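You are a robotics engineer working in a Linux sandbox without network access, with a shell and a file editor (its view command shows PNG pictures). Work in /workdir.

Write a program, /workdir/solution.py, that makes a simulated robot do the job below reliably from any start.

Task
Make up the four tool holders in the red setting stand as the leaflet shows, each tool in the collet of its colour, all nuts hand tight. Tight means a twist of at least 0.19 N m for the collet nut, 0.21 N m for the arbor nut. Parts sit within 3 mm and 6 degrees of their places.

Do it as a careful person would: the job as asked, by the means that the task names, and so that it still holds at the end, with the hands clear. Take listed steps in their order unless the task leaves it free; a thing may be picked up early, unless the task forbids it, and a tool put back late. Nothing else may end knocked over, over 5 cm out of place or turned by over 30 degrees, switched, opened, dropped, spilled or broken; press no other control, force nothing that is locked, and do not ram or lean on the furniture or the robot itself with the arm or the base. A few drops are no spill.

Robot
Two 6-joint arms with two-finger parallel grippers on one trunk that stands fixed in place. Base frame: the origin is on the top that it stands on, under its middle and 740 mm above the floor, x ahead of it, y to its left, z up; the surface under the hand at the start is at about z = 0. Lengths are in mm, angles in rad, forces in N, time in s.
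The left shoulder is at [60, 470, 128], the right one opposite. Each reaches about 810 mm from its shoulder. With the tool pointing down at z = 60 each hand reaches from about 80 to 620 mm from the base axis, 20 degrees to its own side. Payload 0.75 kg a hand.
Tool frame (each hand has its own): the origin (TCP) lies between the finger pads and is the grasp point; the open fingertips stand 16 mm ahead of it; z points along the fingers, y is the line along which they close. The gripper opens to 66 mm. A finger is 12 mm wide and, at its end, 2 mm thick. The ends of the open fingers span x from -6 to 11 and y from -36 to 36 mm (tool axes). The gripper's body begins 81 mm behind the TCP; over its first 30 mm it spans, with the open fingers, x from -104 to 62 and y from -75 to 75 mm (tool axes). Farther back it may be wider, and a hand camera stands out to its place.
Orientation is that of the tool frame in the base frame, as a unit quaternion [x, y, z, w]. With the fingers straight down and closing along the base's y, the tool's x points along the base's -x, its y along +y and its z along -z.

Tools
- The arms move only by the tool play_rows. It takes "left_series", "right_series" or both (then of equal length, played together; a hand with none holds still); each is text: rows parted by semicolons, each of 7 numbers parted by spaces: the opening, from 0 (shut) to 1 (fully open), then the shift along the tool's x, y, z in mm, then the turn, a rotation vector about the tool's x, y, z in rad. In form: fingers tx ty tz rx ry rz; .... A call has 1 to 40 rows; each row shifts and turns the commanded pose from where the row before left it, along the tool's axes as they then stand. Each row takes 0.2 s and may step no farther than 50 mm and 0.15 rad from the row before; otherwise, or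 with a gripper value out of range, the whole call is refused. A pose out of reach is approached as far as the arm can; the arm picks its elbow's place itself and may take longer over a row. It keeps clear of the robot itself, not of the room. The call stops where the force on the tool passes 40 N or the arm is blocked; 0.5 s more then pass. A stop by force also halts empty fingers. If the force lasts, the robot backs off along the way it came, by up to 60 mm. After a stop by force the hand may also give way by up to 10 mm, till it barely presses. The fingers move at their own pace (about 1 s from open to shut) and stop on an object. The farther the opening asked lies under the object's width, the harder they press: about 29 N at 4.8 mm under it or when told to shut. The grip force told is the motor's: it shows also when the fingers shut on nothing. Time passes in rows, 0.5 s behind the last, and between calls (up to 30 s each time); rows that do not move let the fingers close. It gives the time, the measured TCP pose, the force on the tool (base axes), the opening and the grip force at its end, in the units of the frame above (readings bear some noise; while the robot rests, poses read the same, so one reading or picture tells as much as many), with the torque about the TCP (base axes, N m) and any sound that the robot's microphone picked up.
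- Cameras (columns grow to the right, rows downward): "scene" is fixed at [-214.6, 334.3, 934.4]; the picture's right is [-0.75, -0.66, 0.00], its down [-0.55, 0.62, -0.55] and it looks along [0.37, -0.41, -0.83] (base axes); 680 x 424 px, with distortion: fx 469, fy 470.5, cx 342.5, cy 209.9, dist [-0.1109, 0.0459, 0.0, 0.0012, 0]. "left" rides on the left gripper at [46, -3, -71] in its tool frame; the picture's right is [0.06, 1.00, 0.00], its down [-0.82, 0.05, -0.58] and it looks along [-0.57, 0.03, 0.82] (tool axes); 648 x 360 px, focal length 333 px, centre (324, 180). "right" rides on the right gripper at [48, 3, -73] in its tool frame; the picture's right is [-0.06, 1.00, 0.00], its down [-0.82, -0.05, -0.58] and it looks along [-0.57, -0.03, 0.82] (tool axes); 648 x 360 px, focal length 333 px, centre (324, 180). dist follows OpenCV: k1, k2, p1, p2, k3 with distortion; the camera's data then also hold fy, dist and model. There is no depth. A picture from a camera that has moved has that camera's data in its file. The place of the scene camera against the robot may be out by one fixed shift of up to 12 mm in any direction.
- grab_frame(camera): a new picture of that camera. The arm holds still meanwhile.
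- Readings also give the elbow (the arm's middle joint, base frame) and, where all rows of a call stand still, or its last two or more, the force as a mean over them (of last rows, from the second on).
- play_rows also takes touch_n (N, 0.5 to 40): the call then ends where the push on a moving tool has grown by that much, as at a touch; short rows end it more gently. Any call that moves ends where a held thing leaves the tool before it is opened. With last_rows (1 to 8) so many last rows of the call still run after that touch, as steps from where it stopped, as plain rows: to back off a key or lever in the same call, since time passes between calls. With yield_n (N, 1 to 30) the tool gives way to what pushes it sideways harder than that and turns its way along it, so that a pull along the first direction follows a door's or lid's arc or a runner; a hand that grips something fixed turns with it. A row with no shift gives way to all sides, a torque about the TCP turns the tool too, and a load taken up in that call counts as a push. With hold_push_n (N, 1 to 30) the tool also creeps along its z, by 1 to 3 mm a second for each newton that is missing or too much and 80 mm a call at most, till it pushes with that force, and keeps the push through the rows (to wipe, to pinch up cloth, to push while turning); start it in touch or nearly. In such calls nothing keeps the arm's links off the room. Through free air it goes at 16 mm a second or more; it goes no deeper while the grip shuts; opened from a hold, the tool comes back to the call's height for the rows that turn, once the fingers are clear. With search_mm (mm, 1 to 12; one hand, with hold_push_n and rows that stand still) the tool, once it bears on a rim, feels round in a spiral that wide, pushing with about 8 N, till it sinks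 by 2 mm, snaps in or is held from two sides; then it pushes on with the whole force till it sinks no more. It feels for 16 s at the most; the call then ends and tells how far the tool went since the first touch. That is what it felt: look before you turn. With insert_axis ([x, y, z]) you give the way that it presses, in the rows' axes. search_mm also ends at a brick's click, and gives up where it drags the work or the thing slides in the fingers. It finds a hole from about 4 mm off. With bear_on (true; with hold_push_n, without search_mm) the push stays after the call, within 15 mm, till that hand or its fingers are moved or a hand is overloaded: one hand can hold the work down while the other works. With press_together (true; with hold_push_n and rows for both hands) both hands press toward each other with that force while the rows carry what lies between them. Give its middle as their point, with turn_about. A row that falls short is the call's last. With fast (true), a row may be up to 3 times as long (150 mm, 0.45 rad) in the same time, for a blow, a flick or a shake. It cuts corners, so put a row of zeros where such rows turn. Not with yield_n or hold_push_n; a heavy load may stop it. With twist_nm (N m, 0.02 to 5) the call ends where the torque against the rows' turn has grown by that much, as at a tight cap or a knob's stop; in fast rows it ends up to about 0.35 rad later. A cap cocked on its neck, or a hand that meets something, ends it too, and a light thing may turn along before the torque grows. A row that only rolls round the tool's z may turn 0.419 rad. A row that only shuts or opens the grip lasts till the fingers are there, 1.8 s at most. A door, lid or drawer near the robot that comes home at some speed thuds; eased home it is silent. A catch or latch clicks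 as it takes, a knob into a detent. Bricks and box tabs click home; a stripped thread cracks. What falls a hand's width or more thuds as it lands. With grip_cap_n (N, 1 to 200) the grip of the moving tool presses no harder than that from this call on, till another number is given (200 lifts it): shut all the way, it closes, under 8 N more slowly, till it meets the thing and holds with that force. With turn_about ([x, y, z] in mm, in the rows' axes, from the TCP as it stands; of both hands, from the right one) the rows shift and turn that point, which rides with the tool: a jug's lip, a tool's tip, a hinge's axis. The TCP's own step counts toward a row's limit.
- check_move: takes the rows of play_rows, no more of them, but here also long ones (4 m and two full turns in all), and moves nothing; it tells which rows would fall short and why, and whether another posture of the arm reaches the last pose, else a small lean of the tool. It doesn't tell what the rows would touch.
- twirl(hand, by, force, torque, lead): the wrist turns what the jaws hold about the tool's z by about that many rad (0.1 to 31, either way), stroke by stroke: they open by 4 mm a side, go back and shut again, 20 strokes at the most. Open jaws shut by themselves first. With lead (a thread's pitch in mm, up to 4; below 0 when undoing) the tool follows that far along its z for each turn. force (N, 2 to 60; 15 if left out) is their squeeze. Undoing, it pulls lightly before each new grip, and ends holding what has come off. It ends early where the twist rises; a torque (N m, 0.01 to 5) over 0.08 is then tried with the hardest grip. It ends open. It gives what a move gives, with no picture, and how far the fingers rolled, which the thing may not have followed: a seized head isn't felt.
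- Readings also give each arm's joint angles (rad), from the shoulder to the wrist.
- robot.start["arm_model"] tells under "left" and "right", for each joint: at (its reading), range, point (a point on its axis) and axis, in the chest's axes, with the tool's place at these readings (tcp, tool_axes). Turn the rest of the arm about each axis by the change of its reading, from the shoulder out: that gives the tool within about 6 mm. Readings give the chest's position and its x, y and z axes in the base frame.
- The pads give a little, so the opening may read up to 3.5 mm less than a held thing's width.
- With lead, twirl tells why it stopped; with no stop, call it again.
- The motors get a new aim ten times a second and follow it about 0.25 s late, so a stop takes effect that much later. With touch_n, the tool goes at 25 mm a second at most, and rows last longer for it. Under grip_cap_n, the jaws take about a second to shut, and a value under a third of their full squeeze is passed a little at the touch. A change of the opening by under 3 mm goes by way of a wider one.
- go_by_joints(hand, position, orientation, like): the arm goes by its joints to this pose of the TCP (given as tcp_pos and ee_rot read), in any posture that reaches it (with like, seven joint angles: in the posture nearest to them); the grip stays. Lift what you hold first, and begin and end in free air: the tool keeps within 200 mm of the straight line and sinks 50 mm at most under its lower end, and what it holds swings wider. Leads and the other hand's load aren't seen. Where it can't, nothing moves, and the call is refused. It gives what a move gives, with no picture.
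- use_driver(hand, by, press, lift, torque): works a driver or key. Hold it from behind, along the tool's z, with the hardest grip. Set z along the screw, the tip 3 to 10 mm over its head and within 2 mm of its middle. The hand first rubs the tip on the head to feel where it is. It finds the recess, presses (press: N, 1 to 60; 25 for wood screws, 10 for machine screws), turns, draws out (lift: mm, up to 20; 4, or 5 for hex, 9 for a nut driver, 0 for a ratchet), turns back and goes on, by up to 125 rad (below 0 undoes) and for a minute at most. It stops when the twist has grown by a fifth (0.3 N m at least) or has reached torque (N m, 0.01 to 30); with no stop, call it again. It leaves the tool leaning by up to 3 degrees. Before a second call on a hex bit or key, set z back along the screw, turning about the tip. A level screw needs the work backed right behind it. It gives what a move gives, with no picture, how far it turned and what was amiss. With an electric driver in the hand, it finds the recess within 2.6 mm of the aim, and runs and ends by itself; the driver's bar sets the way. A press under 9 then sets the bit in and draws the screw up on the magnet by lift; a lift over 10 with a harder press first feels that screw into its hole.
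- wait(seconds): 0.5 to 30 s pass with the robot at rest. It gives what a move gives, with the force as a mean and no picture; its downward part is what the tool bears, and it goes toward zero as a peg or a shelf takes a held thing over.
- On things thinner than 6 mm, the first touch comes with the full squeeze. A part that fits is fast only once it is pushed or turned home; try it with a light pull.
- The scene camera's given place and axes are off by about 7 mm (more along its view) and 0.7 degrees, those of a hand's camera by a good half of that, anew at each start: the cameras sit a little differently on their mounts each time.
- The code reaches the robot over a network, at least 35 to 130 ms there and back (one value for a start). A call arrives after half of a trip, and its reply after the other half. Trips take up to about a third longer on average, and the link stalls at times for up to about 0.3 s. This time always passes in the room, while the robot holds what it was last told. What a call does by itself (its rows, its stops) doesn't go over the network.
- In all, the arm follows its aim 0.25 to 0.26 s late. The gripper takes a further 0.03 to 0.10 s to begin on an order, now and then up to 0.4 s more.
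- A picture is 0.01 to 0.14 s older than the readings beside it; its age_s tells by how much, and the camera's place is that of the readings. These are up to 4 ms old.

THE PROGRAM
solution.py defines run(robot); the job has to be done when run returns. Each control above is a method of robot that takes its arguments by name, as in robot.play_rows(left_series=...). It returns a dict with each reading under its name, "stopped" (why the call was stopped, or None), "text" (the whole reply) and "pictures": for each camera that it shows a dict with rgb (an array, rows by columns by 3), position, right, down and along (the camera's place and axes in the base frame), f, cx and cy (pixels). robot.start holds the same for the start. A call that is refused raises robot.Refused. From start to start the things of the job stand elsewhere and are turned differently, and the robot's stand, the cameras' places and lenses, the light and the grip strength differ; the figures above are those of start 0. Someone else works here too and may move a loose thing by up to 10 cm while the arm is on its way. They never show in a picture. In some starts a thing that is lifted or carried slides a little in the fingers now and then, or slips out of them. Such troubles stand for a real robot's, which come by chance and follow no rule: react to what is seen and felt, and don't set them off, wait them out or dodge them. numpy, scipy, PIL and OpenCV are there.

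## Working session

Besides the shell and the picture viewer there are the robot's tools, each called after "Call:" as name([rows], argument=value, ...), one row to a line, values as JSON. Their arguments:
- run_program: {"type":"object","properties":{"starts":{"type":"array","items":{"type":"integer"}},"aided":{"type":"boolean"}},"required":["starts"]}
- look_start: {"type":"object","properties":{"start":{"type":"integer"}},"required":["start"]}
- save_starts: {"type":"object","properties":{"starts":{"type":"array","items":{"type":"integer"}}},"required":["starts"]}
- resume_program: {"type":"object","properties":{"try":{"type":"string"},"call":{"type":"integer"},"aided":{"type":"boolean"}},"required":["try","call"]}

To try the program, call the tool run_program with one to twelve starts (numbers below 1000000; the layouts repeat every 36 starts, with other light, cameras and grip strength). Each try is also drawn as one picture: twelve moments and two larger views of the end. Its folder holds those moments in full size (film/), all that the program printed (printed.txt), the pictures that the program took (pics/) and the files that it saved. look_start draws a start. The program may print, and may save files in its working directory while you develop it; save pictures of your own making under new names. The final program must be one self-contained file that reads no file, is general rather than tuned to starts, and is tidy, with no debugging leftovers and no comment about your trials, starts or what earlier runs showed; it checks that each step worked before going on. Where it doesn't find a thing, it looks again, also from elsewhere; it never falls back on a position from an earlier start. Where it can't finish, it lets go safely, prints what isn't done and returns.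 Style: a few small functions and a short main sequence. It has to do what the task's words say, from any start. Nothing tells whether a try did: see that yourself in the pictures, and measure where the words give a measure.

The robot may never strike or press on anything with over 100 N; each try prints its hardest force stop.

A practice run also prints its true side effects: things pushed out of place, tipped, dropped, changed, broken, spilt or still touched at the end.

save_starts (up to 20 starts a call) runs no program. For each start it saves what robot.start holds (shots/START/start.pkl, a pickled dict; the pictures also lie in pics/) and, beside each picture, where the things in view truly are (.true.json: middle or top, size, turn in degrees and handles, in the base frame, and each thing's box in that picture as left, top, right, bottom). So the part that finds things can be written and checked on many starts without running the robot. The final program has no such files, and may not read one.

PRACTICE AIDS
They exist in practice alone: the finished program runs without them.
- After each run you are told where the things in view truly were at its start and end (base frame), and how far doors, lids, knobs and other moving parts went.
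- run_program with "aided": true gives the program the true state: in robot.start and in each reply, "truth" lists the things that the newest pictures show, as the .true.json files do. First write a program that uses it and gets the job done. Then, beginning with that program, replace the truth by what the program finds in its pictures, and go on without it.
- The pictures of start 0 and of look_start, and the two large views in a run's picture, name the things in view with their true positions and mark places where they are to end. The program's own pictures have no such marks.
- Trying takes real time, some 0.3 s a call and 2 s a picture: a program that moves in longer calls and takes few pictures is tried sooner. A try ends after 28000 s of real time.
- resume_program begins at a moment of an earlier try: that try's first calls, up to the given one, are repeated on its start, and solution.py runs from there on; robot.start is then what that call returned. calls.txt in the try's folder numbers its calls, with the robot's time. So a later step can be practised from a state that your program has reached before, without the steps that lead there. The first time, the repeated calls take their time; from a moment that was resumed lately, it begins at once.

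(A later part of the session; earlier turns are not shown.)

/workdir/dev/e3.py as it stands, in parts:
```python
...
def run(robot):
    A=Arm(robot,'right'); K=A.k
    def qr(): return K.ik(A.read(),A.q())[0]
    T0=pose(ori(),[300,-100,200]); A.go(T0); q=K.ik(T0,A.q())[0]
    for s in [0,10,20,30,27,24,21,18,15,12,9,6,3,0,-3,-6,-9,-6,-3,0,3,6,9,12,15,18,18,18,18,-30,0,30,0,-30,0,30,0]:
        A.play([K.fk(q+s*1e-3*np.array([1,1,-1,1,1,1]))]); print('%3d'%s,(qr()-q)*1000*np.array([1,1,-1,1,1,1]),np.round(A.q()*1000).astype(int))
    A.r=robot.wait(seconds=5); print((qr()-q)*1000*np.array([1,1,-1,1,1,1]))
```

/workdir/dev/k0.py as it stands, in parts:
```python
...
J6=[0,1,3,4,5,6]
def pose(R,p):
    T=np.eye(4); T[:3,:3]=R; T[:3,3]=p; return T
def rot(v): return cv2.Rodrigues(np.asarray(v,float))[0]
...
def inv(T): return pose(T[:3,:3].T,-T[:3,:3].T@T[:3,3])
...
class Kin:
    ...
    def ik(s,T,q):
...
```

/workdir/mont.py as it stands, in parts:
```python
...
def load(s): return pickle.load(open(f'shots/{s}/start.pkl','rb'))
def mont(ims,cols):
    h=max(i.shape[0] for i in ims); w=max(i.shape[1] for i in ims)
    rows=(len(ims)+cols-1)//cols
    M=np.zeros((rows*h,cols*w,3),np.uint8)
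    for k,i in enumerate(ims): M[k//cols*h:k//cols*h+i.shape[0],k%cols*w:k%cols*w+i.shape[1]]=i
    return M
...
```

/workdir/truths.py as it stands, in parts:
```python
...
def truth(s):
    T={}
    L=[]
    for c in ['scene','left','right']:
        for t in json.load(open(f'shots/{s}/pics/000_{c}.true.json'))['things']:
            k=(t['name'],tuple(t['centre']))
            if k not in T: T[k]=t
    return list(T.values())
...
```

```bash
cd /workdir; cat dev/v0.py; cat t2.py; cat truths.py; cat mont.py; cat showlog.py
```

```text
import numpy as np, cv2, pickle
from k0 import *
F=332.6; C0=np.array([324.,180.])-0.5
def campose(p):
    R=Rot.from_matrix(np.array([p['right'],p['down'],p['along']]).T).as_matrix(); return pose(R,p['position'])
def proj(C,X):
    P=(np.asarray(X,float)-C[:3,3])@C[:3,:3]; return P[...,:2]/np.maximum(P[...,2:],1)*F+C0
def samp(img,uv):
    uv=uv.astype(np.float32); return cv2.remap(img,uv[...,0],uv[...,1],cv2.INTER_LINEAR,borderMode=cv2.BORDER_REPLICATE)
def finger_mask(rgbs):
    g=np.percentile(np.array([r.max(2) for r in rgbs]),85,axis=0)
    m=(g<115).astype(np.uint8); m=cv2.morphologyEx(m,cv2.MORPH_CLOSE,np.ones((5,5)))
    return cv2.dilate(m,np.ones((7,7)))
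def redness(rgb):
    f=rgb.astype(np.float32); return (f[...,0]-np.maximum(f[...,1],f[...,2]))/(f[...,0]+25)
def search(ch,uv,n,k,sign):
    s=np.arange(-k-1,k+1.01,0.5); t=np.c_[-n[:,1],n[:,0]]
    P=sum(samp(ch,uv[:,None]+s[None,:,None]*n[:,None]+a*t[:,None]) for a in(-1,0,1))/3
    G=(P[:,2:]-P[:,:-2])*sign[:,None] if P.ndim==2 else np.linalg.norm(P[:,2:]-P[:,:-2],axis=2)
    s=s[1:-1]; Gw=G*np.exp(-0.5*(s/k)**2)
    i=np.clip(Gw.argmax(1),1,len(s)-2); a=np.arange(len(i)); g0,g1,g2=G[a,i-1],G[a,i],G[a,i+1]
    off=s[i]+0.5*np.clip(0.5*(g0-g2)/np.minimum(g0-2*g1+g2,-1e-6),-1,1)
    return off,g1
import sys; sys.path.insert(0,'dev')
import numpy as np; np.set_printoptions(suppress=True,linewidth=200)
from v0 import *
from mont import mont
from scipy.optimize import least_squares
from scipy.sparse import lil_matrix
run=sys.argv[1]; L=pickle.load(open(f'runs/{run}/log.pkl','rb'))
FM={s:finger_mask([l['pic']['rgb'] for l in L if l['side']==s]) for s in('left','right')}
# geometry: x,y,yaw,pitch,Ro,Ri,H,h0,cham
g=np.array([float(a) for a in sys.argv[2].split(',')]+[80,25.1,16.08,79,12,0.7])
def pots(g): return [g[:2]+(i-1.5)*g[3]*np.array([-np.sin(g[2]),np.cos(g[2])]) for i in range(4)]
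def pts(g,spec):
    # spec rows: pot, kind, angle, frac
    c=np.array(pots(g))[spec[:,0].astype(int)]; k=spec[:,1]; a=spec[:,2]
    r=np.select([k==0,k==1,k==2,k==3,k==4],[g[4],g[5],g[4],g[4],g[4]-g[8]]); z=np.select([k==0,k==1,k==2,k==3,k==4],[g[6]-g[8],g[6],g[7],g[7]+(g[6]-g[7])*spec[:,3],g[6]])
    X=np.c_[c+r[:,None]*np.c_[np.cos(a),np.sin(a)],z]
    T=np.where((k==3)[:,None],[0,0,1.],np.c_[-np.sin(a),np.cos(a),0*a]); N=np.c_[np.cos(a),np.sin(a),0*a]
    return X,T,N
def hull(g,C,c):
    a=np.linspace(0,6.28,30); X=np.vstack([np.c_[c+g[4]*np.c_[np.cos(a),np.sin(a)],z+0*a] for z in(g[6],g[7])])
    return cv2.convexHull(np.clip(proj(C,X),-3000,3000).astype(np.float32))
def coarse(g,C,l):
    M=np.zeros((480,768),np.float32)
    for c in pots(g):
        if (np.r_[c,50]-C[:3,3])@C[:3,2]>60: cv2.fillConvexPoly(M,(hull(g,C,c)+60).astype(np.int32),1)
    red=((redness(l['pic']['rgb'])>0.3)*2.-1).astype(np.float32)*(1-FM[l['side']])
    f=l['pic']['rgb'].astype(float); red[(f[...,1]>f[...,2]*1.25+12)]=-1
    S=cv2.matchTemplate(M,red.astype(np.float32),cv2.TM_CCORR); y,x=np.unravel_index(S.argmax(),S.shape)
    return C@pose(rot([(60-y)/F,-(60-x)/F,0]),[0,0,0]),S.max()
def measure(g,C,l,k):
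    O=C[:3,3]; S=[]
    for i,c in enumerate(pots(g)):
        d=O[:2]-c; a0=np.arctan2(d[1],d[0]); D=np.linalg.norm(d); w=np.arccos(min(1,g[4]/D))
        for a in np.linspace(0,2*np.pi,48,endpoint=False):
            da=abs((a-a0+np.pi)%(2*np.pi)-np.pi); key=abs(np.cos(a-g[2]))<0.55
            if da>w+0.1 and not key: S.append((i,0,a,0))
            if not key and k<7: S.append((i,1,a,0))
            if da<w-0.1 and not key and k<3: S.append((i,4,a,0))
            if da<w-0.1: S.append((i,2,a,0))
        if D>g[4]*1.8:
            for f in np.linspace(0.1,0.85,8): S+=[(i,3,a0+w,f),(i,3,a0-w,f)]
    S=np.array(S); X,T,N=pts(g,S); uv=proj(C,X); t=proj(C,X+T*0.1)-uv; t/=np.linalg.norm(t,axis=1)[:,None]+1e-9
    n=np.c_[t[:,1],-t[:,0]]; n*=np.sign(((proj(C,X+N*0.1)-uv)*n).sum(1))[:,None]
    ok=(uv>4).all(1)&(uv<[643,355]).all(1)&((X-O)@C[:3,2]>30)
    for s in(-k,0,k): ok&=samp(FM[l['side']],(uv+s*n)[None])[0]==0
    for i,c in enumerate(pots(g)):
        if (np.r_[c,50]-O)@C[:3,2]<60: continue
        h=hull(g,C,c)
        for j in np.where(ok&(S[:,0]!=i))[0]:
            if cv2.pointPolygonTest(h,tuple(map(float,uv[j])),True)>-k-1 and (S[j,1] not in(1,4) or np.linalg.norm(c-O[:2])<np.linalg.norm(X[j,:2]-O[:2])): ok[j]=False
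    S,uv,n=S[ok],uv[ok],n[ok]
    if len(S)<10: return None
    rgb=l['pic']['rgb'].astype(np.float32)
    o1,g1=search(rgb[...,0]-rgb[...,1],uv,n,k,-np.ones(len(S))); o2,g2=search(rgb[...,0].copy(),uv,n,k,np.where(S[:,1]==1,1,-1))
    inner=(S[:,1]==1)|(S[:,1]==4); off=np.where(inner,o2,o1); ok=np.where(inner,g2,g1)>10
    return S[ok],(uv+off[:,None]*n)[ok],n[ok]
def upd(C,d): return C@pose(rot(d[:3]),d[3:])
def res(g,C,m): return ((proj(C,pts(g,m[0])[0])-m[1])*m[2]).sum(1)
Cr=[campose(l['pic']) for l in L]; Cs=[]; use=[]
for i,l in enumerate(L):
    C,s=coarse(g,Cr[i],l); Cs.append(C)
    if s>6000: use.append(i)
PW=np.r_[[1/0.05]*3,[1/10]*3]
def prior(C,i): D=inv(Cr[i])@C; return np.r_[rotvec(D[:3,:3]),D[:3,3]]*PW
for it,k in enumerate([14,10,7,5,4,3,2.5,2,2]):
    M={i:measure(g,Cs[i],L[i],k) for i in use}; M={i:m for i,m in M.items() if m is not None and len(m[0])>25}
    for rep in range(3):
        n=len(g)+6*len(M); H=np.zeros((n,n)); b=np.zeros(n)
        for j,(i,m) in enumerate(M.items()):
            f=lambda d:np.r_[res(g+d[:9],upd(Cs[i],d[9:]),m),prior(upd(Cs[i],d[9:]),i)]
            r=f(np.zeros(15)); J=np.array([(f(np.eye(15)[a]*1e-5)-r)/1e-5 for a in range(15)]).T
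            w=1/(1+(r/(k*0.25))**2)/max(0.5,k*0.3)**2; w[-6:]=1
            ix=np.r_[0:9,9+6*j:15+6*j]; H[np.ix_(ix,ix)]+=J.T@(J*w[:,None]); b[ix]-=J.T@(w*r)
        H[3:9,3:9]+=np.eye(6)*(1000 if it<1 else 1); H[3,3]+=1e9; H[6,6]+=1e9; d=np.linalg.solve(H,b); g=g+d[:9]
        for j,i in enumerate(M): Cs[i]=upd(Cs[i],d[9+6*j:15+6*j])
    if it==8: print(k,len(M),np.round(g,2),np.round(np.median(np.abs(np.concatenate([res(g,Cs[i],m) for i,m in M.items()]))),3))
ims=[];out={}
for j,(i,m) in enumerate(M.items()):
    r=res(g,Cs[i],m); Hi=H[9+6*j:15+6*j,9+6*j:15+6*j]; sd=np.sqrt(np.diag(np.linalg.inv(Hi)))
    out[i]=(Cs[i],Hi,np.mean(np.abs(r)<0.7),m)
    im=L[i]['pic']['rgb'][...,::-1].copy()
    for u,e in zip(proj(Cs[i],pts(g,m[0])[0]),r): cv2.circle(im,tuple(np.round(u).astype(int)),1,(0,255,0) if abs(e)<0.7 else (255,0,0),-1)
    cv2.putText(im,'%d %.2f sd%.2f'%(i,out[i][2],np.degrees(sd[:3].max())),(5,25),0,0.8,(0,0,255),2); ims.append(im)
cv2.imwrite('tmp/a.png',mont(ims[::5][:9],3)); pickle.dump((g,out),open(f'tmp/{run}.pkl','wb'))
print(np.round([o[2] for o in out.values()],2))
import json,pickle
def truth(s):
    T={}
    L=[]
    for c in ['scene','left','right']:
        for t in json.load(open(f'shots/{s}/pics/000_{c}.true.json'))['things']:
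            k=(t['name'],tuple(t['centre']))
            if k not in T: T[k]=t
    return list(T.values())
if __name__=='__main__':
    names=set()
    for s in range(36):
        T=truth(s)
        for t in T: names.add(t['name'])
        f=lambda t:'(%d,%d,%d|y%d t%d)'%(*t['centre'],t['yaw'],t['tilt'])
        print(s,len(T),'H',' '.join(f(t) for t in T if t['name']=='collet chuck'),'A',' '.join(f(t) for t in T if t['name']=='brush arbor'))
    print(names)
    for s in range(36):
        T=truth(s)
        f=lambda t:'%s(%d,%d,%d%s)'%(t['name'][0],*t['centre'],'' if t['tilt']==0 else ' t%d'%t['tilt'])
        print(s,' '.join(f(t) for t in sorted(T,key=lambda t:t['name']) if t['name'].endswith('collet')),'|',' '.join(f(t) for t in sorted(T,key=lambda t:t['name']) if t['name'] in('drill','reamer','end mill','spacer sleeve')), [t['yaw'] for t in T if t['name']=='drill'])
import pickle,sys,numpy as np,cv2
def load(s): return pickle.load(open(f'shots/{s}/start.pkl','rb'))
def mont(ims,cols):
    h=max(i.shape[0] for i in ims); w=max(i.shape[1] for i in ims)
    rows=(len(ims)+cols-1)//cols
    M=np.zeros((rows*h,cols*w,3),np.uint8)
    for k,i in enumerate(ims): M[k//cols*h:k//cols*h+i.shape[0],k%cols*w:k%cols*w+i.shape[1]]=i
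    return M
if __name__=='__main__':
    cam=sys.argv[1]; ss=[int(a) for a in sys.argv[3:]]
    ims=[]
    for s in ss:
        im=load(s)['pictures'][cam]['rgb'][:,:,::-1].copy()
        cv2.putText(im,str(s),(5,25),0,0.9,(0,0,255),2); ims.append(im)
    cv2.imwrite(sys.argv[2],mont(ims,3))
import sys,pickle,cv2,numpy as np,glob
from mont import mont
d=sorted(glob.glob('runs/*'))[-1] if sys.argv[1]=='-' else glob.glob('runs/%s*'%sys.argv[1])[0]
L=pickle.load(open(d+'/log.pkl','rb')); idx=[int(a) for a in sys.argv[3:]] or range(len(L))
ims=[]
for i in idx:
    im=L[i]['pic']['rgb'][:,:,::-1].copy(); cv2.putText(im,'%d %s'%(i,L[i]['tag']),(5,25),0,0.8,(0,0,255),2); ims.append(im)
cv2.imwrite(sys.argv[2],mont(ims,3 if len(ims)>4 else 2))
```

View /workdir/start0/pics/000_scene.png

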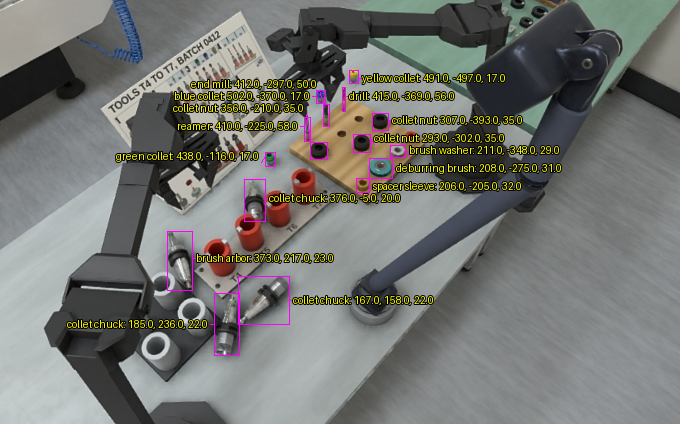

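```bash
cd /workdir; python showlog.py 006 tmp/a.png 0 1 2 3 4 5 6 7 8 9 10 11; python showlog.py 006 tmp/b.png 12 13 14 15 16 17 18 19 20 21 22 23; python truths.py | cut -c1-200
```

```text
0 16 H (167,158,22|y-90 t90) (185,236,22|y129 t90) (376,-5,20|y145 t81) A (373,217,23|y-111 t90)
1 16 H (354,326,22|y114 t90) (216,7,22|y-85 t90) (403,3,20|y42 t76) A (77,214,22|y165 t90)
2 16 H (500,308,22|y32 t90) (184,298,22|y112 t90) (171,90,22|y73 t90) A (375,237,22|y-54 t90)
3 16 H (423,271,22|y-147 t90) (312,593,23|y34 t90) (441,147,22|y132 t90) A (194,233,22|y-72 t90)
4 16 H (259,296,22|y-13 t90) (439,484,22|y-177 t90) (174,207,22|y-16 t90) A (240,391,22|y79 t90)
5 16 H (349,171,22|y24 t90) (325,308,22|y170 t90) (405,357,23|y-81 t90) A (391,437,22|y-90 t90)
6 16 H (309,292,23|y-106 t88) (429,341,22|y-173 t90) (139,225,22|y136 t90) A (328,208,22|y-39 t90)
7 16 H (308,296,23|y-140 t90) (126,189,22|y23 t90) (295,441,58|y-153 t41) A (331,163,22|y-10 t90)
8 16 H (420,26,22|y-172 t90) (223,13,24|y8 t94) (372,-58,22|y28 t90) A (233,379,22|y-95 t90)
9 16 H (384,229,22|y-100 t90) (445,205,23|y-66 t90) (271,404,22|y-111 t90) A (504,511,22|y76 t90)
10 16 H (410,52,22|y-110 t90) (418,218,22|y-111 t90) (167,5,22|y117 t90) A (179,221,22|y89 t90)
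11 16 H (207,-72,22|y21 t90) (398,32,22|y-15 t90) (241,360,22|y-5 t90) A (507,321,23|y-133 t90)
12 16 H (126,89,22|y76 t90) (231,277,22|y-171 t90) (376,24,23|y-166 t90) A (452,195,22|y78 t90)
13 16 H (192,109,21|y38 t83) (214,234,22|y-121 t90) (399,250,22|y41 t90) A (427,381,22|y-82 t90)
14 16 H (172,172,22|y-172 t90) (347,524,22|y80 t90) (460,566,22|y20 t90) A (324,443,22|y117 t90)
15 16 H (396,278,22|y101 t90) (295,259,22|y-26 t90) (173,-175,22|y-119 t90) A (240,67,22|y127 t90)
16 16 H (246,248,22|y-60 t90) (344,410,22|y38 t90) (391,38,22|y138 t90) A (474,353,22|y-40 t90)
17 16 H (131,285,22|y-98 t90) (437,231,22|y-96 t90) (416,-24,22|y168 t90) A (162,41,22|y55 t90)
18 16 H (169,302,22|y-70 t90) (384,259,22|y-80 t90) (209,-32,22|y4 t91) A (167,125,22|y-117 t90)
19 16 H (121,257,22|y-47 t90) (404,386,22|y-92 t90) (142,-13,22|y142 t90) A (409,267,22|y122 t90)
20 16 H (191,170,23|y-14 t94) (252,406,22|y-81 t90) (94,176,22|y-50 t90) A (348,121,22|y-157 t90)
21 16 H (380,17,22|y21 t90) (243,427,23|y-107 t93) (315,237,22|y9 t90) A (398,444,22|y-1 t90)
22 16 H (216,455,22|y9 t90) (300,261,22|y-161 t90) (395,64,22|y-45 t90) A (390,464,22|y-4 t90)
23 16 H (401,-15,22|y-12 t90) (202,411,22|y-84 t90) (153,142,22|y-67 t90) A (373,87,22|y166 t92)
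24 16 H (284,138,23|y-77 t90) (314,376,22|y141 t90) (442,137,22|y102 t90) A (149,194,22|y-31 t90)
25 16 H (447,191,22|y94 t90) (167,338,22|y63 t90) (365,57,22|y67 t90) A (202,81,23|y-17 t90)
26 16 H (140,319,22|y42 t90) (207,-101,22|y6 t91) (136,135,22|y-61 t90) A (365,121,22|y-167 t90)
27 16 H (46,194,23|y37 t90) (50,113,22|y-67 t90) (374,-37,22|y-57 t90) A (113,-152,23|y151 t90)
28 16 H (162,57,22|y-96 t90) (337,75,20|y-155 t82) (175,227,22|y106 t90) A (376,184,22|y-99 t90)
29 16 H (387,278,22|y-140 t90) (240,328,73|y-85 t0) (96,330,22|y-161 t90) A (144,237,22|y101 t90)
30 16 H (104,92,23|y13 t90) (207,141,22|y31 t90) (185,46,22|y61 t90) A (173,299,22|y102 t90)
31 16 H (370,443,22|y-158 t90) (382,345,22|y5 t90) (193,157,22|y70 t90) A (445,124,22|y-97 t90)
32 16 H (96,233,23|y163 t90) (396,201,22|y-151 t90) (414,299,22|y-156 t90) A (406,586,22|y116 t90)
33 16 H (286,456,22|y178 t90) (273,347,22|y151 t90) (164,216,20|y-41 t76) A (371,198,22|y33 t90)
34 16 H (436,141,22|y-30 t90) (442,308,22|y126 t90) (167,67,22|y105 t90) A (395,228,22|y172 t90)
35 16 H (369,64,23|y12 t90) (250,582,22|y-176 t90) (432,190,22|y-79 t90) A (384,343,23|y-122 t90)
{'reamer', 'deburring brush', 'brush arbor', 'end mill', 'spacer sleeve', 'collet chuck', 'collet nut', 'yellow collet', 'collet board', 'brush washer', 'blue collet', 'green collet', 'arbor nut', 'dr
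0 b(502,-370,17) g(438,-116,17) y(491,-497,17) | d(415,-369,56) e(412,-297,50) r(410,-225,58) s(206,-205,32) [-88.0]
1 b(511,-454,17) g(392,-564,17) y(165,-159,17) | d(435,-464,56) e(435,-392,50) r(435,-320,58) s(232,-292,32) [-90.0]
2 b(156,-295,17) g(442,-17,17) y(408,54,17) | d(453,-317,56) e(453,-245,50) r(453,-173,58) s(389,-206,32) [-90.0]
3 b(598,-166,17) g(476,-368,17) y(371,-28,17) | d(443,-275,56) e(444,-203,50) r(446,-131,58) s(222,-112,32) [-91.0]
4 b(462,116,17) g(303,-473,17) y(182,103,17) | d(423,-308,56) e(421,-236,50) r(419,-164,58) s(216,-140,32) [-89.0]
5 b(467,-250,17) g(366,31,17) y(333,-395,17) | d(403,-317,56) e(403,-245,50) r(403,-173,58) s(200,-145,32) [-90.0]
6 b(212,-454,17) g(526,-211,17) y(348,-6,17) | d(432,-350,56) e(434,-278,50) r(436,-206,58) s(234,-172,32) [-92.0]
7 b(246,-483,17) g(133,-176,17) y(520,-260,17) | d(403,-317,56) e(403,-245,50) r(403,-173,58) s(200,-145,32) [-90.0]
8 b(455,-562,17) g(179,-74,17) y(529,-499,17) | d(443,-453,56) e(439,-381,50) r(434,-309,58) [-86.0]
9 b(496,-177,17) g(379,153,18 t8) y(422,55,17) | d(413,-292,56) e(410,-220,50) r(406,-148,58) s(202,-130,32) [-87.0]
10 b(125,-26,17) g(444,-36,17) y(607,-352,17) | d(413,-370,56) e(387,-303,50) r(361,-236,58) s(162,-285,32) [-69.0]
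11 b(416,-564,17) g(391,-150,17) y(172,-164,17) | e(453,-395,50) r(453,-323,58) s(250,-295,32) []
12 b(438,-254,17) g(578,-572,17) y(380,-363,17) | d(417,-603,56) e(420,-531,50) r(424,-459,58) s(222,-421,32) [-93.0]
13 b(176,-291,17) g(108,-174,17) y(414,15,17) | d(453,-367,56) e(453,-295,50) r(453,-223,58) s(250,-195,32) [-90.0]
14 b(618,-168,17) g(146,-159,17) y(366,140,17) | d(412,-304,56) e(406,-232,50) r(399,-161,58) s(220,-160,32) [-85.0]
15 b(390,-243,17) g(175,-615,17) y(402,-322,17) | d(453,-567,56) e(453,-495,50) r(453,-423,58) s(250,-395,32) [-90.0]
16 b(90,-283,17) g(412,-108,17) y(199,-242,17) | d(468,-492,56) r(448,-350,58) s(270,-346,32) [-82.0]
17 b(179,-585,17) g(413,-120,17) y(333,-611,17) | d(421,-488,56) e(422,-416,50) r(423,-344,58) s(220,-313,32) [-91.0]
18 b(176,-135,17) g(399,-150,17) y(367,-558,17) | d(435,-432,56) e(433,-360,50) r(432,-288,58) s(390,-286,32) [-89.0]
19 b(326,-209,17) g(595,-275,17) y(50,-163,17) | d(426,-434,56) e(418,-363,50) r(411,-291,58) s(206,-284,32) [-84.0]
20 b(245,-551,17) g(37,-172,17) y(343,-31,17) | d(429,-452,56) e(430,-380,50) r(432,-308,58) s(392,-342,32) [-91.0]
21 b(518,-435,17) y(576,-389,17) | d(453,-367,56) e(453,-295,50) r(453,-223,58) s(250,-195,32) [-90.0]
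22 b(552,-170,17) g(531,-422,17) y(373,-468,17) | d(451,-354,56) e(448,-282,50) r(445,-210,58) s(241,-190,32) [-88.0]
23 b(77,-236,17) g(429,49,17) y(191,-486,17) | r(453,-223,58) s(273,-187,32) []
24 g(241,-573,17) y(462,-142,17) | d(453,-467,56) e(453,-395,50) r(453,-323,58) s(250,-295,32) [-90.0]
25 b(522,-216,17) g(143,7,17) y(310,-179,11 t82) | d(457,-394,56) r(443,-251,58) s(342,-336,32) [-84.0]
26 b(299,-721,17) g(162,-333,17) y(389,-240,17) | d(459,-565,56) e(455,-493,50) r(450,-421,58) s(373,-407,32) [-86.0]
27 b(648,-503,17) g(97,-273,17) y(341,-639,17) | d(453,-567,56) e(453,-495,50) r(453,-423,58) s(250,-395,32) [-90.0]
28 y(131,-125,17) | d(449,-490,56) e(448,-418,50) r(447,-346,58) s(244,-321,32) [-89.0]
29 b(370,-558,17) g(400,-56,17) y(383,-179,17) | d(453,-467,56) e(453,-395,50) r(453,-323,58) s(230,-299,32) [-90.0]
30 b(217,-569,17) g(561,-441,17) y(186,-232,17) | e(453,-395,50) r(453,-323,58) s(250,-295,32) []
31 b(500,-489,17) y(536,-159,17) | d(453,-417,56) e(453,-345,50) r(453,-273,58) s(250,-245,32) [-90.0]
32 b(458,-86,17) g(524,-168,17) y(179,23,17) | d(350,-337,56) e(368,-267,50) r(386,-198,58) s(196,-120,32) [-104.0]
33 b(305,-505,17) g(529,-383,17) y(404,-63,17) | d(418,-360,56) e(418,-288,50) r(418,-216,58) s(215,-188,32) [-90.0]
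34 b(68,-347,17) g(140,22,17) y(131,70,17) | d(448,-273,56) e(447,-201,50) r(446,-129,58) s(243,-103,32) [-89.0]
35 b(656,-202,17) g(335,-371,17) y(409,53,17) | d(304,-341,56) e(325,-272,50) r(346,-203,58) s(160,-117,32) [-107.0]
```

View /workdir/tmp/a.png

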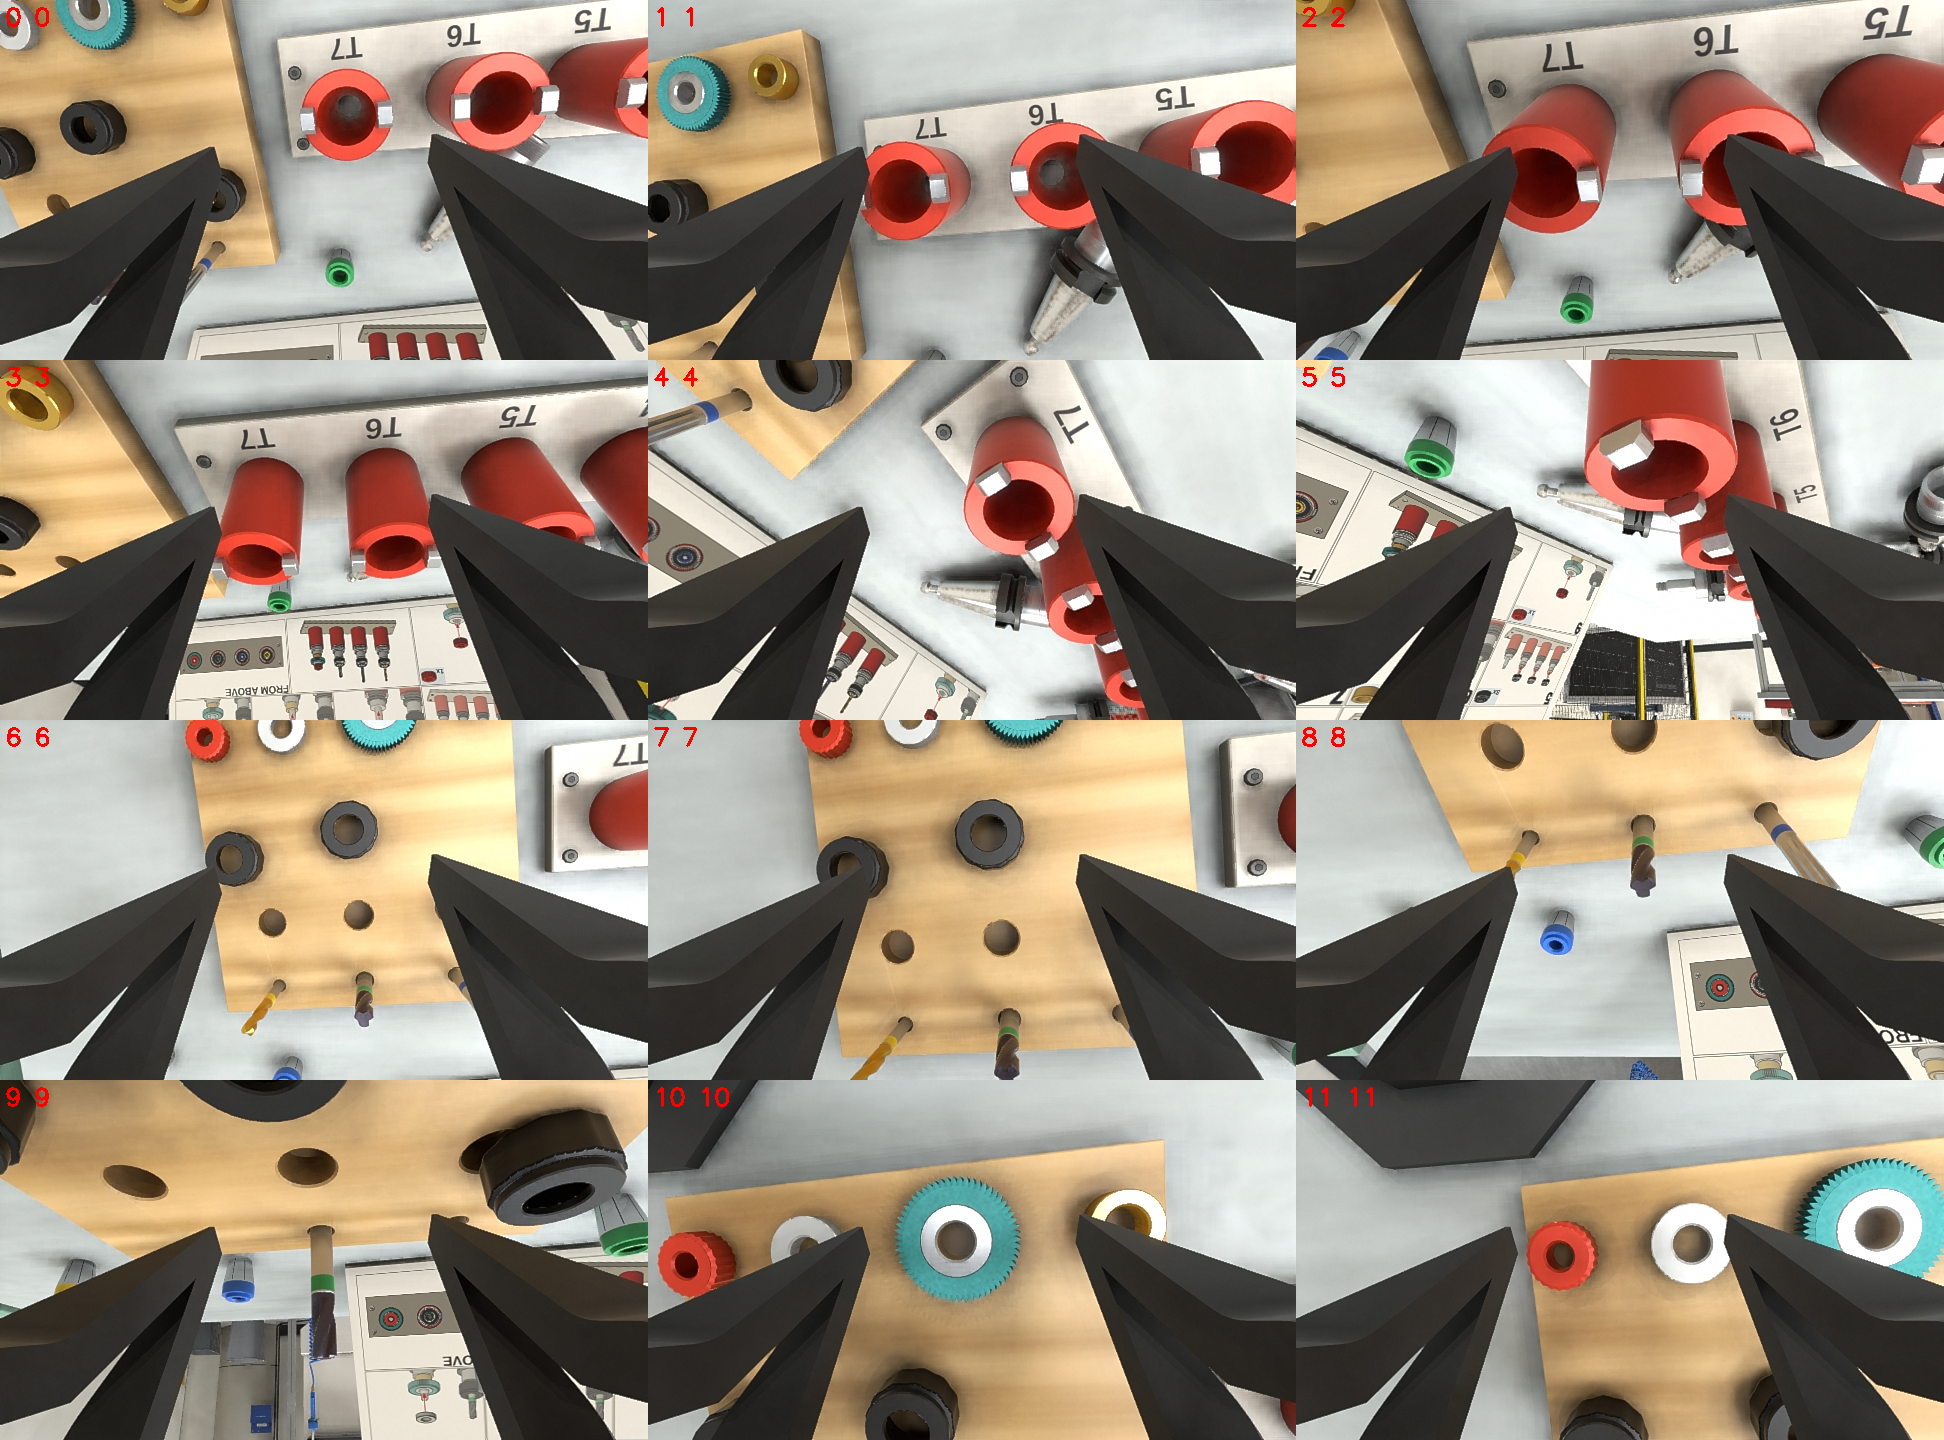

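View /workdir/tmp/b.png

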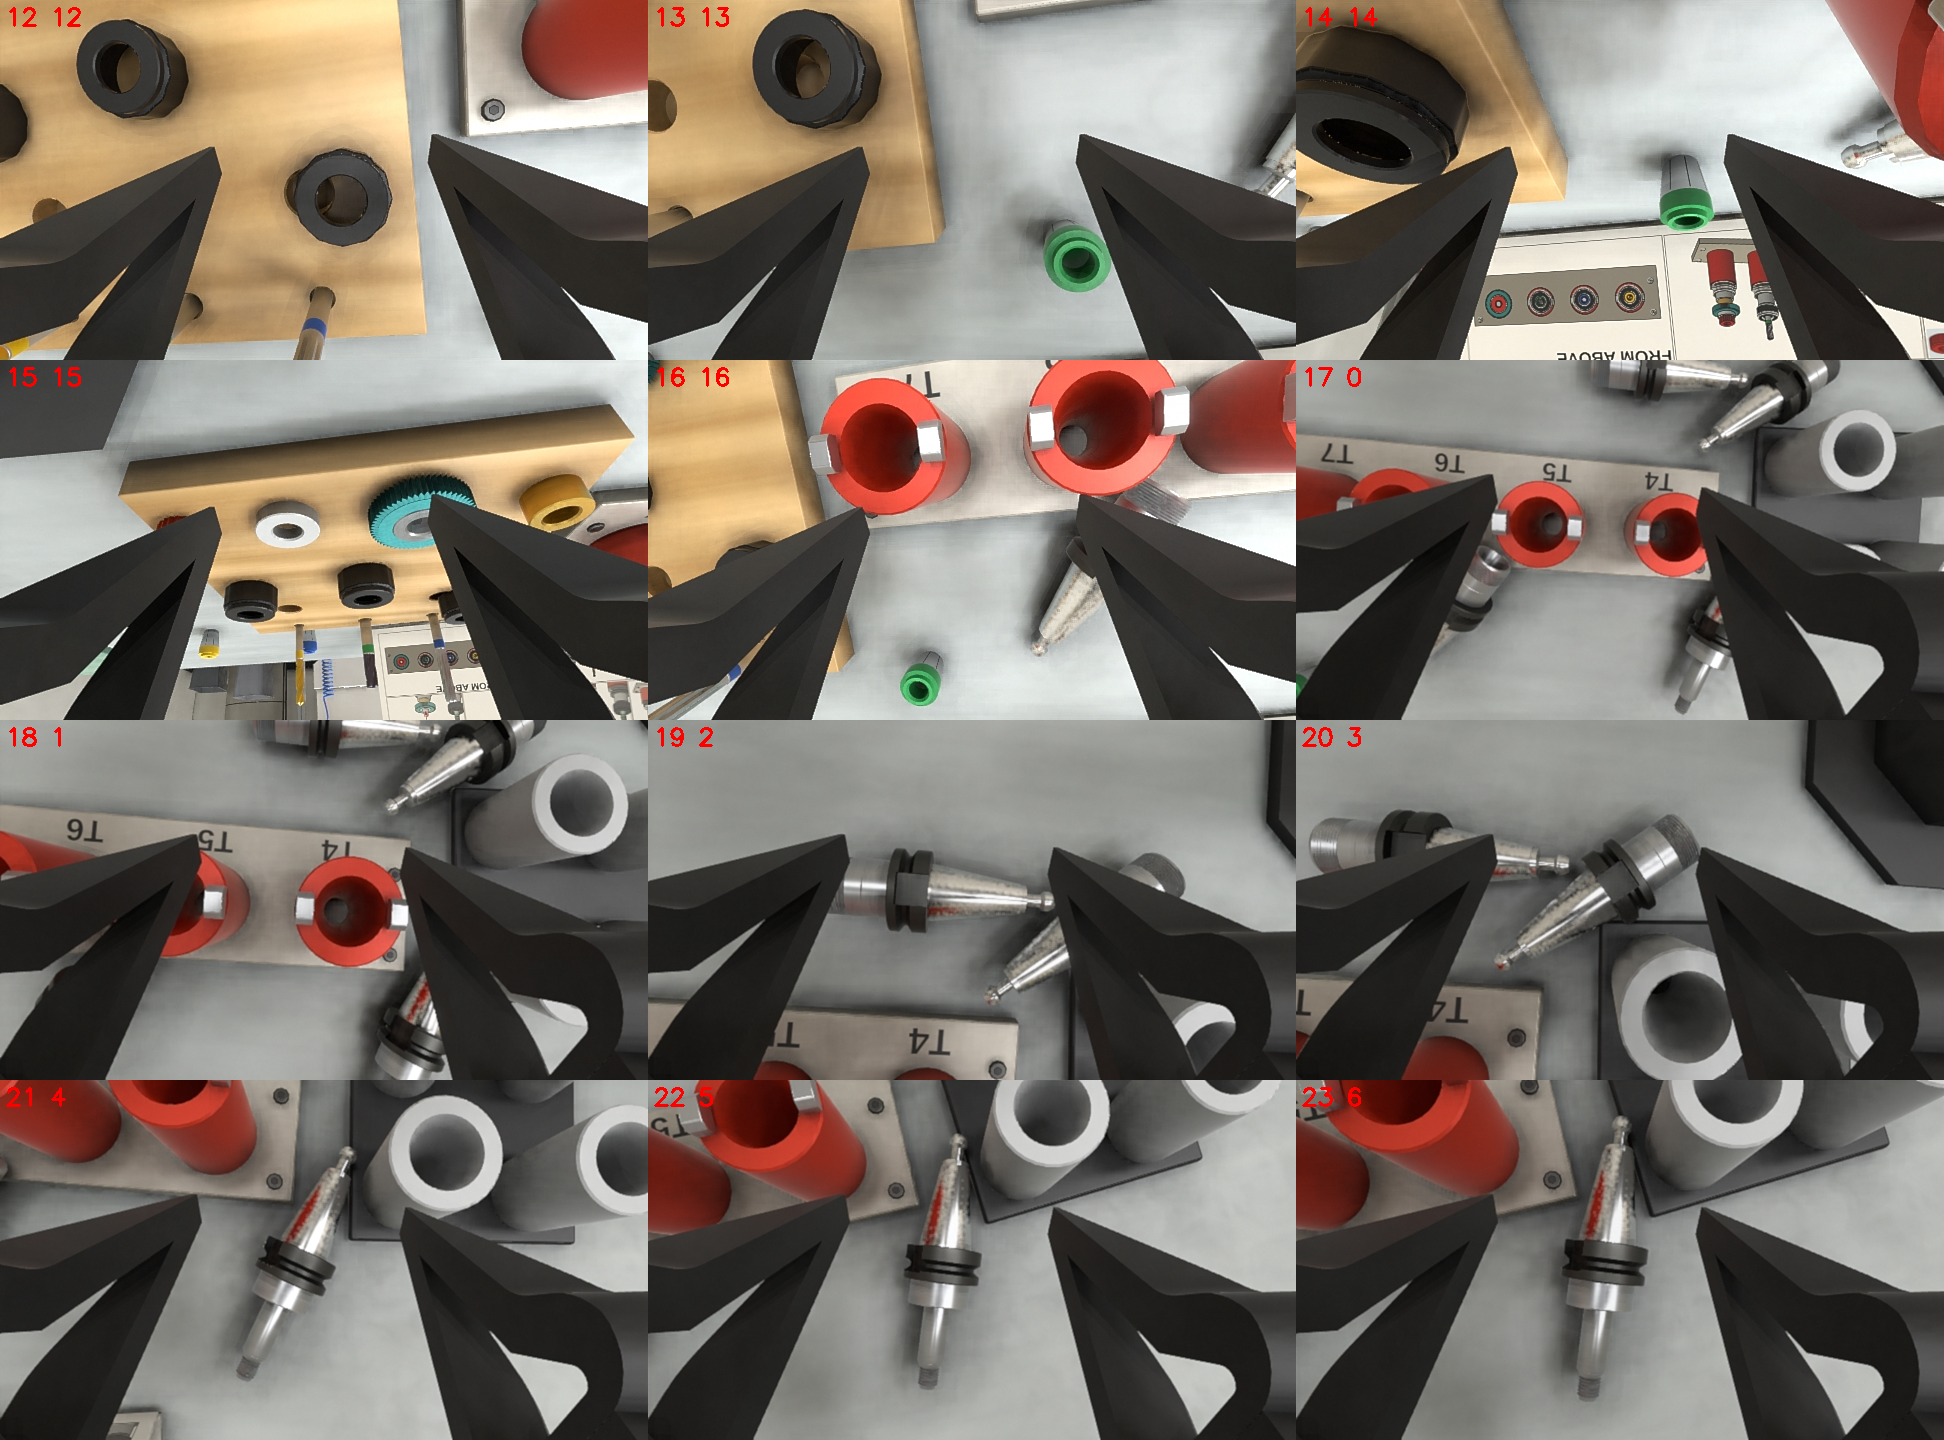

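```bash
cd /workdir; df -h . | tail -1; cat > t9.py <<'E'
import sys; sys.path.insert(0,'dev')
import numpy as np; np.set_printoptions(suppress=True,linewidth=200,precision=3)
from k0 import *
from mont import load
from truths import truth
def Ry(a): return rot([0,a,0])
def Rz(a): return rot([0,0,a])
def fk(q,S):
    R1=Rz(q[0])@Ry(q[1]); R2=R1@Ry(q[2]); R=R2@Rz(q[3])@Ry(q[4])@Rz(q[5])
    return pose(R,S+R1@[59.55,0,300]+R2@[0,0,300]+R@[0,0,199.9])
E=[];K=set()
for s in range(36):
    st=load(s)
    for side,g in(('left',-1),('right',1)):
        q=np.array(st[side+'_joint angles'])[J6]*[g,1,1,g,1,g]
        S=np.array(st['arm_model'][side]['point'][1])+st['chest position']
        T=fk(q,np.array([60,-470*g,127.8])); E.append(np.r_[T[:3,3]-st[side+'_tcp_pos'],S*[1,g,1],st['chest position'],st['pictures'][side]['f'],st['pictures'][side]['cx']])
        K.add(tuple(st['pictures'][side].keys()))
    K.add(tuple(st['pictures']['scene'].keys()))
E=np.array(E); print(E.mean(0),E.std(0),K,sep='\n')
print(np.array([np.r_[load(s)['pictures']['scene']['position'],load(s)['pictures']['scene']['f']] for s in range(0,36,6)]))
for s in range(0,36,3):
    print(s,[(t['name'][:9],t['centre'],t['yaw'],t['size']) for t in truth(s) if t['name'] in('tool leaflet','holder carrier')])
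# sag
for run in('007_start0','007_start12'):
  L=pickle.load(open(f'runs/{run}/log.pkl','rb')); st=load(int(run.split('start')[1]))
  for side,g in(('left',-1),('right',1)):
    k=Kin(st,side); A=[];B=[]
    for l in L:
        if l['side']!=side: continue
        qc,e=k.ik(l['cmd'],l['q']); d=(l['q']-qc)*[g,1,1,g,1,g]*1000; q=l['q']*[g,1,1,g,1,g]
        if e>1 or np.abs(d).max()>60: continue
        T=fk(q,np.zeros(3)); z=Rz(-q[0])@T[:3,2]
        A.append([np.sin(q[1]+.196),np.sin(q[1]+q[2]),z[0],z[1]]);B.append(d)
    A=np.array(A);B=np.array(B); c=np.linalg.lstsq(A,B,rcond=None)[0]; print(run,side,len(A)); print(c.T.round(1).tolist(),(B-A@c).std(0))
E
python t9.py
```

```text
/dev/vda        252G  1.7G   80G   3% /
[  -0.033    0.068   -0.423   59.981 -470.     128.      -0.019   -0.003  128.     332.6    324.   ]
[0.226 0.246 0.277 0.122 0.09  0.088 0.122 0.09  0.088 0.    0.   ]
{('position', 'right', 'down', 'along', 'f', 'cx', 'cy', 'fy', 'dist', 'model', 'age_s', 'rgb'), ('position', 'right', 'down', 'along', 'f', 'cx', 'cy', 'age_s', 'rgb')}
[[-214.6  334.3  934.4  469. ]
 [ -42.7  392.   920.4  426.3]
 [-269.9  484.8  960.4  499.2]
 [-396.5  901.8 1463.8  511.9]
 [-673.6 1092.8 1113.5  511.9]
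 [ -20.2  134.1 1088.5  335.5]]
0 []
3 []
6 []
9 []
12 []
15 []
18 []
21 []
24 []
27 []
30 []
33 []
007_start0 left 26
[[14.0, -4.3, 27.1, 7.4], [-10.1, 20.2, -3.1, 5.7], [18.0, 5.3, -3.7, 2.8], [-4.7, 2.5, -7.6, -7.5], [-0.5, -0.8, 13.1, -7.6], [12.4, -5.9, 21.2, -6.5]] [4.376 8.543 7.794 2.02  3.258 6.022]
007_start0 right 36
[[-0.3, 0.0, 2.7, 5.4], [-6.1, 11.4, -1.1, -1.6], [26.4, 8.8, -9.8, -8.2], [1.8, 0.1, -2.3, -15.4], [-8.5, -1.2, 12.5, 2.1], [-4.1, 0.5, -0.8, -12.4]] [5.183 7.325 7.965 1.921 3.426 6.198]
007_start12 left 26
[[8.4, -2.1, 21.1, 8.2], [-9.0, 19.1, -6.4, 5.5], [10.3, 6.4, -5.5, -3.1], [-0.5, 1.4, -4.9, -10.5], [4.3, -0.9, 11.7, -1.3], [9.1, -4.9, 11.5, -0.3]] [3.285 8.76  9.236 2.237 4.745 5.585]
007_start12 right 36
[[-0.0, 0.1, 1.3, 6.8], [-6.1, 11.9, -0.2, 2.6], [22.0, 8.3, -11.7, -11.2], [-0.5, -0.1, 3.3, -14.9], [-8.6, 0.1, 11.6, 2.2], [-1.0, -0.0, -0.8, -9.0]] [6.018 6.519 8.017 2.254 4.111 5.786]
```

```bash
cd /workdir; mkdir -p src; cat > src/a_geometry.py <<'E'
"""Makes up the four tool holders in the red setting stand.

Both arms first calibrate their joints and hand cameras on the stand and survey the table. Each part is then
looked at from close by, carried to its place in the leaflet's order and checked there.
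Lengths are in mm, angles in rad. A pose is a 4 x 4 matrix; a part's z runs along its axis, upward when fitted.
"""
import cv2
import numpy as np
from scipy.optimize import least_squares
from scipy.spatial.transform import Rotation

X, Y, Z = 0, 1, 2
UP = np.array([0.0, 0.0, 1.0])


class Trouble(Exception):
    """A step did not work."""


# ---------------------------------------------------------------- poses

def spin(axis, angle):
    """Pose(s) turned about one axis."""
    i, j = (axis + 1) % 3, (axis + 2) % 3
    pose = np.zeros(np.shape(angle) + (4, 4))
    pose[..., axis, axis] = pose[..., 3, 3] = 1
    pose[..., i, i] = pose[..., j, j] = np.cos(angle)
    pose[..., j, i] = np.sin(angle)
    pose[..., i, j] = -np.sin(angle)
    return pose


def shift(vector):
    pose = np.tile(np.eye(4), np.shape(vector)[:-1] + (1, 1))
    pose[..., :3, 3] = vector
    return pose


def inverse(pose):
    return np.linalg.inv(pose)


def place(pose):
    return pose[..., :3, 3]


def carried(pose, points):
    """Points of a frame, given in the frame's parent."""
    return points @ np.swapaxes(pose[..., :3, :3], -1, -2) + pose[..., None, :3, 3]


def to_twist(pose):
    """A pose as rotation vector and shift."""
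    return np.concatenate([Rotation.from_matrix(pose[..., :3, :3]).as_rotvec(), place(pose)], -1)


def from_twist(twist):
    pose = shift(twist[..., 3:])
    pose[..., :3, :3] = Rotation.from_rotvec(twist[..., :3]).as_matrix()
    return pose


def length(vector):
    return np.linalg.norm(vector, axis=-1)


def unit(vector):
    return vector / (length(vector)[..., None] + 1e-12)


def pointing(point, axis):
    """Pose(s) at a point with z along an axis."""
    axis = np.asarray(axis, float)
    lean = np.arctan2(length(axis[..., :2]), axis[..., 2])
    return shift(point) @ spin(Z, np.arctan2(axis[..., 1], axis[..., 0])) @ spin(Y, lean)


def grid(*axes):
    """All combinations of the given values, one per row."""
    return np.stack(np.meshgrid(*axes, indexing="ij"), -1).reshape(-1, len(axes)).astype(float)


def span(low, high, step):
    return np.linspace(low, high, int(np.ceil(abs(high - low) / step)) + 1)


def circle(count):
    return np.arange(count) * 2 * np.pi / count


E
cat > t10.py <<'E'
import sys; sys.path.insert(0,'dev')
import numpy as np,cv2,pickle; np.set_printoptions(suppress=True,linewidth=200,precision=2)
from v0 import *
from mont import mont
from scipy.optimize import minimize
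D=[]
for run in('007_start0','007_start12'):
    L=pickle.load(open(f'runs/{run}/log.pkl','rb')); cal=pickle.load(open(f'tmp/cal_{run}.pkl','rb'))
    for s in('left','right'):
        g=np.percentile(np.array([l['pic']['rgb'].max(2) for l in L if l['side']==s]),80,axis=0)
        D.append((cal[s][2],g)); print(cal[s][2][:3,3],cal[s][1][:3,3])
pickle.dump(D,open('tmp/fing.pkl','wb'))
cv2.imwrite('tmp/a.png',mont([cv2.cvtColor(d[1].astype(np.uint8),cv2.COLOR_GRAY2BGR) for d in D],2))
E
python t10.py
```

```text
[ 53.51   3.64 -81.64] [ 46.11  -3.76 -71.22]
[ 55.43   3.89 -73.2 ] [ 47.25   2.51 -73.55]
[ 41.98  -1.76 -70.71] [ 46.94  -3.53 -73.29]
[ 45.53   3.43 -75.06] [ 47.26   3.15 -73.54]
```

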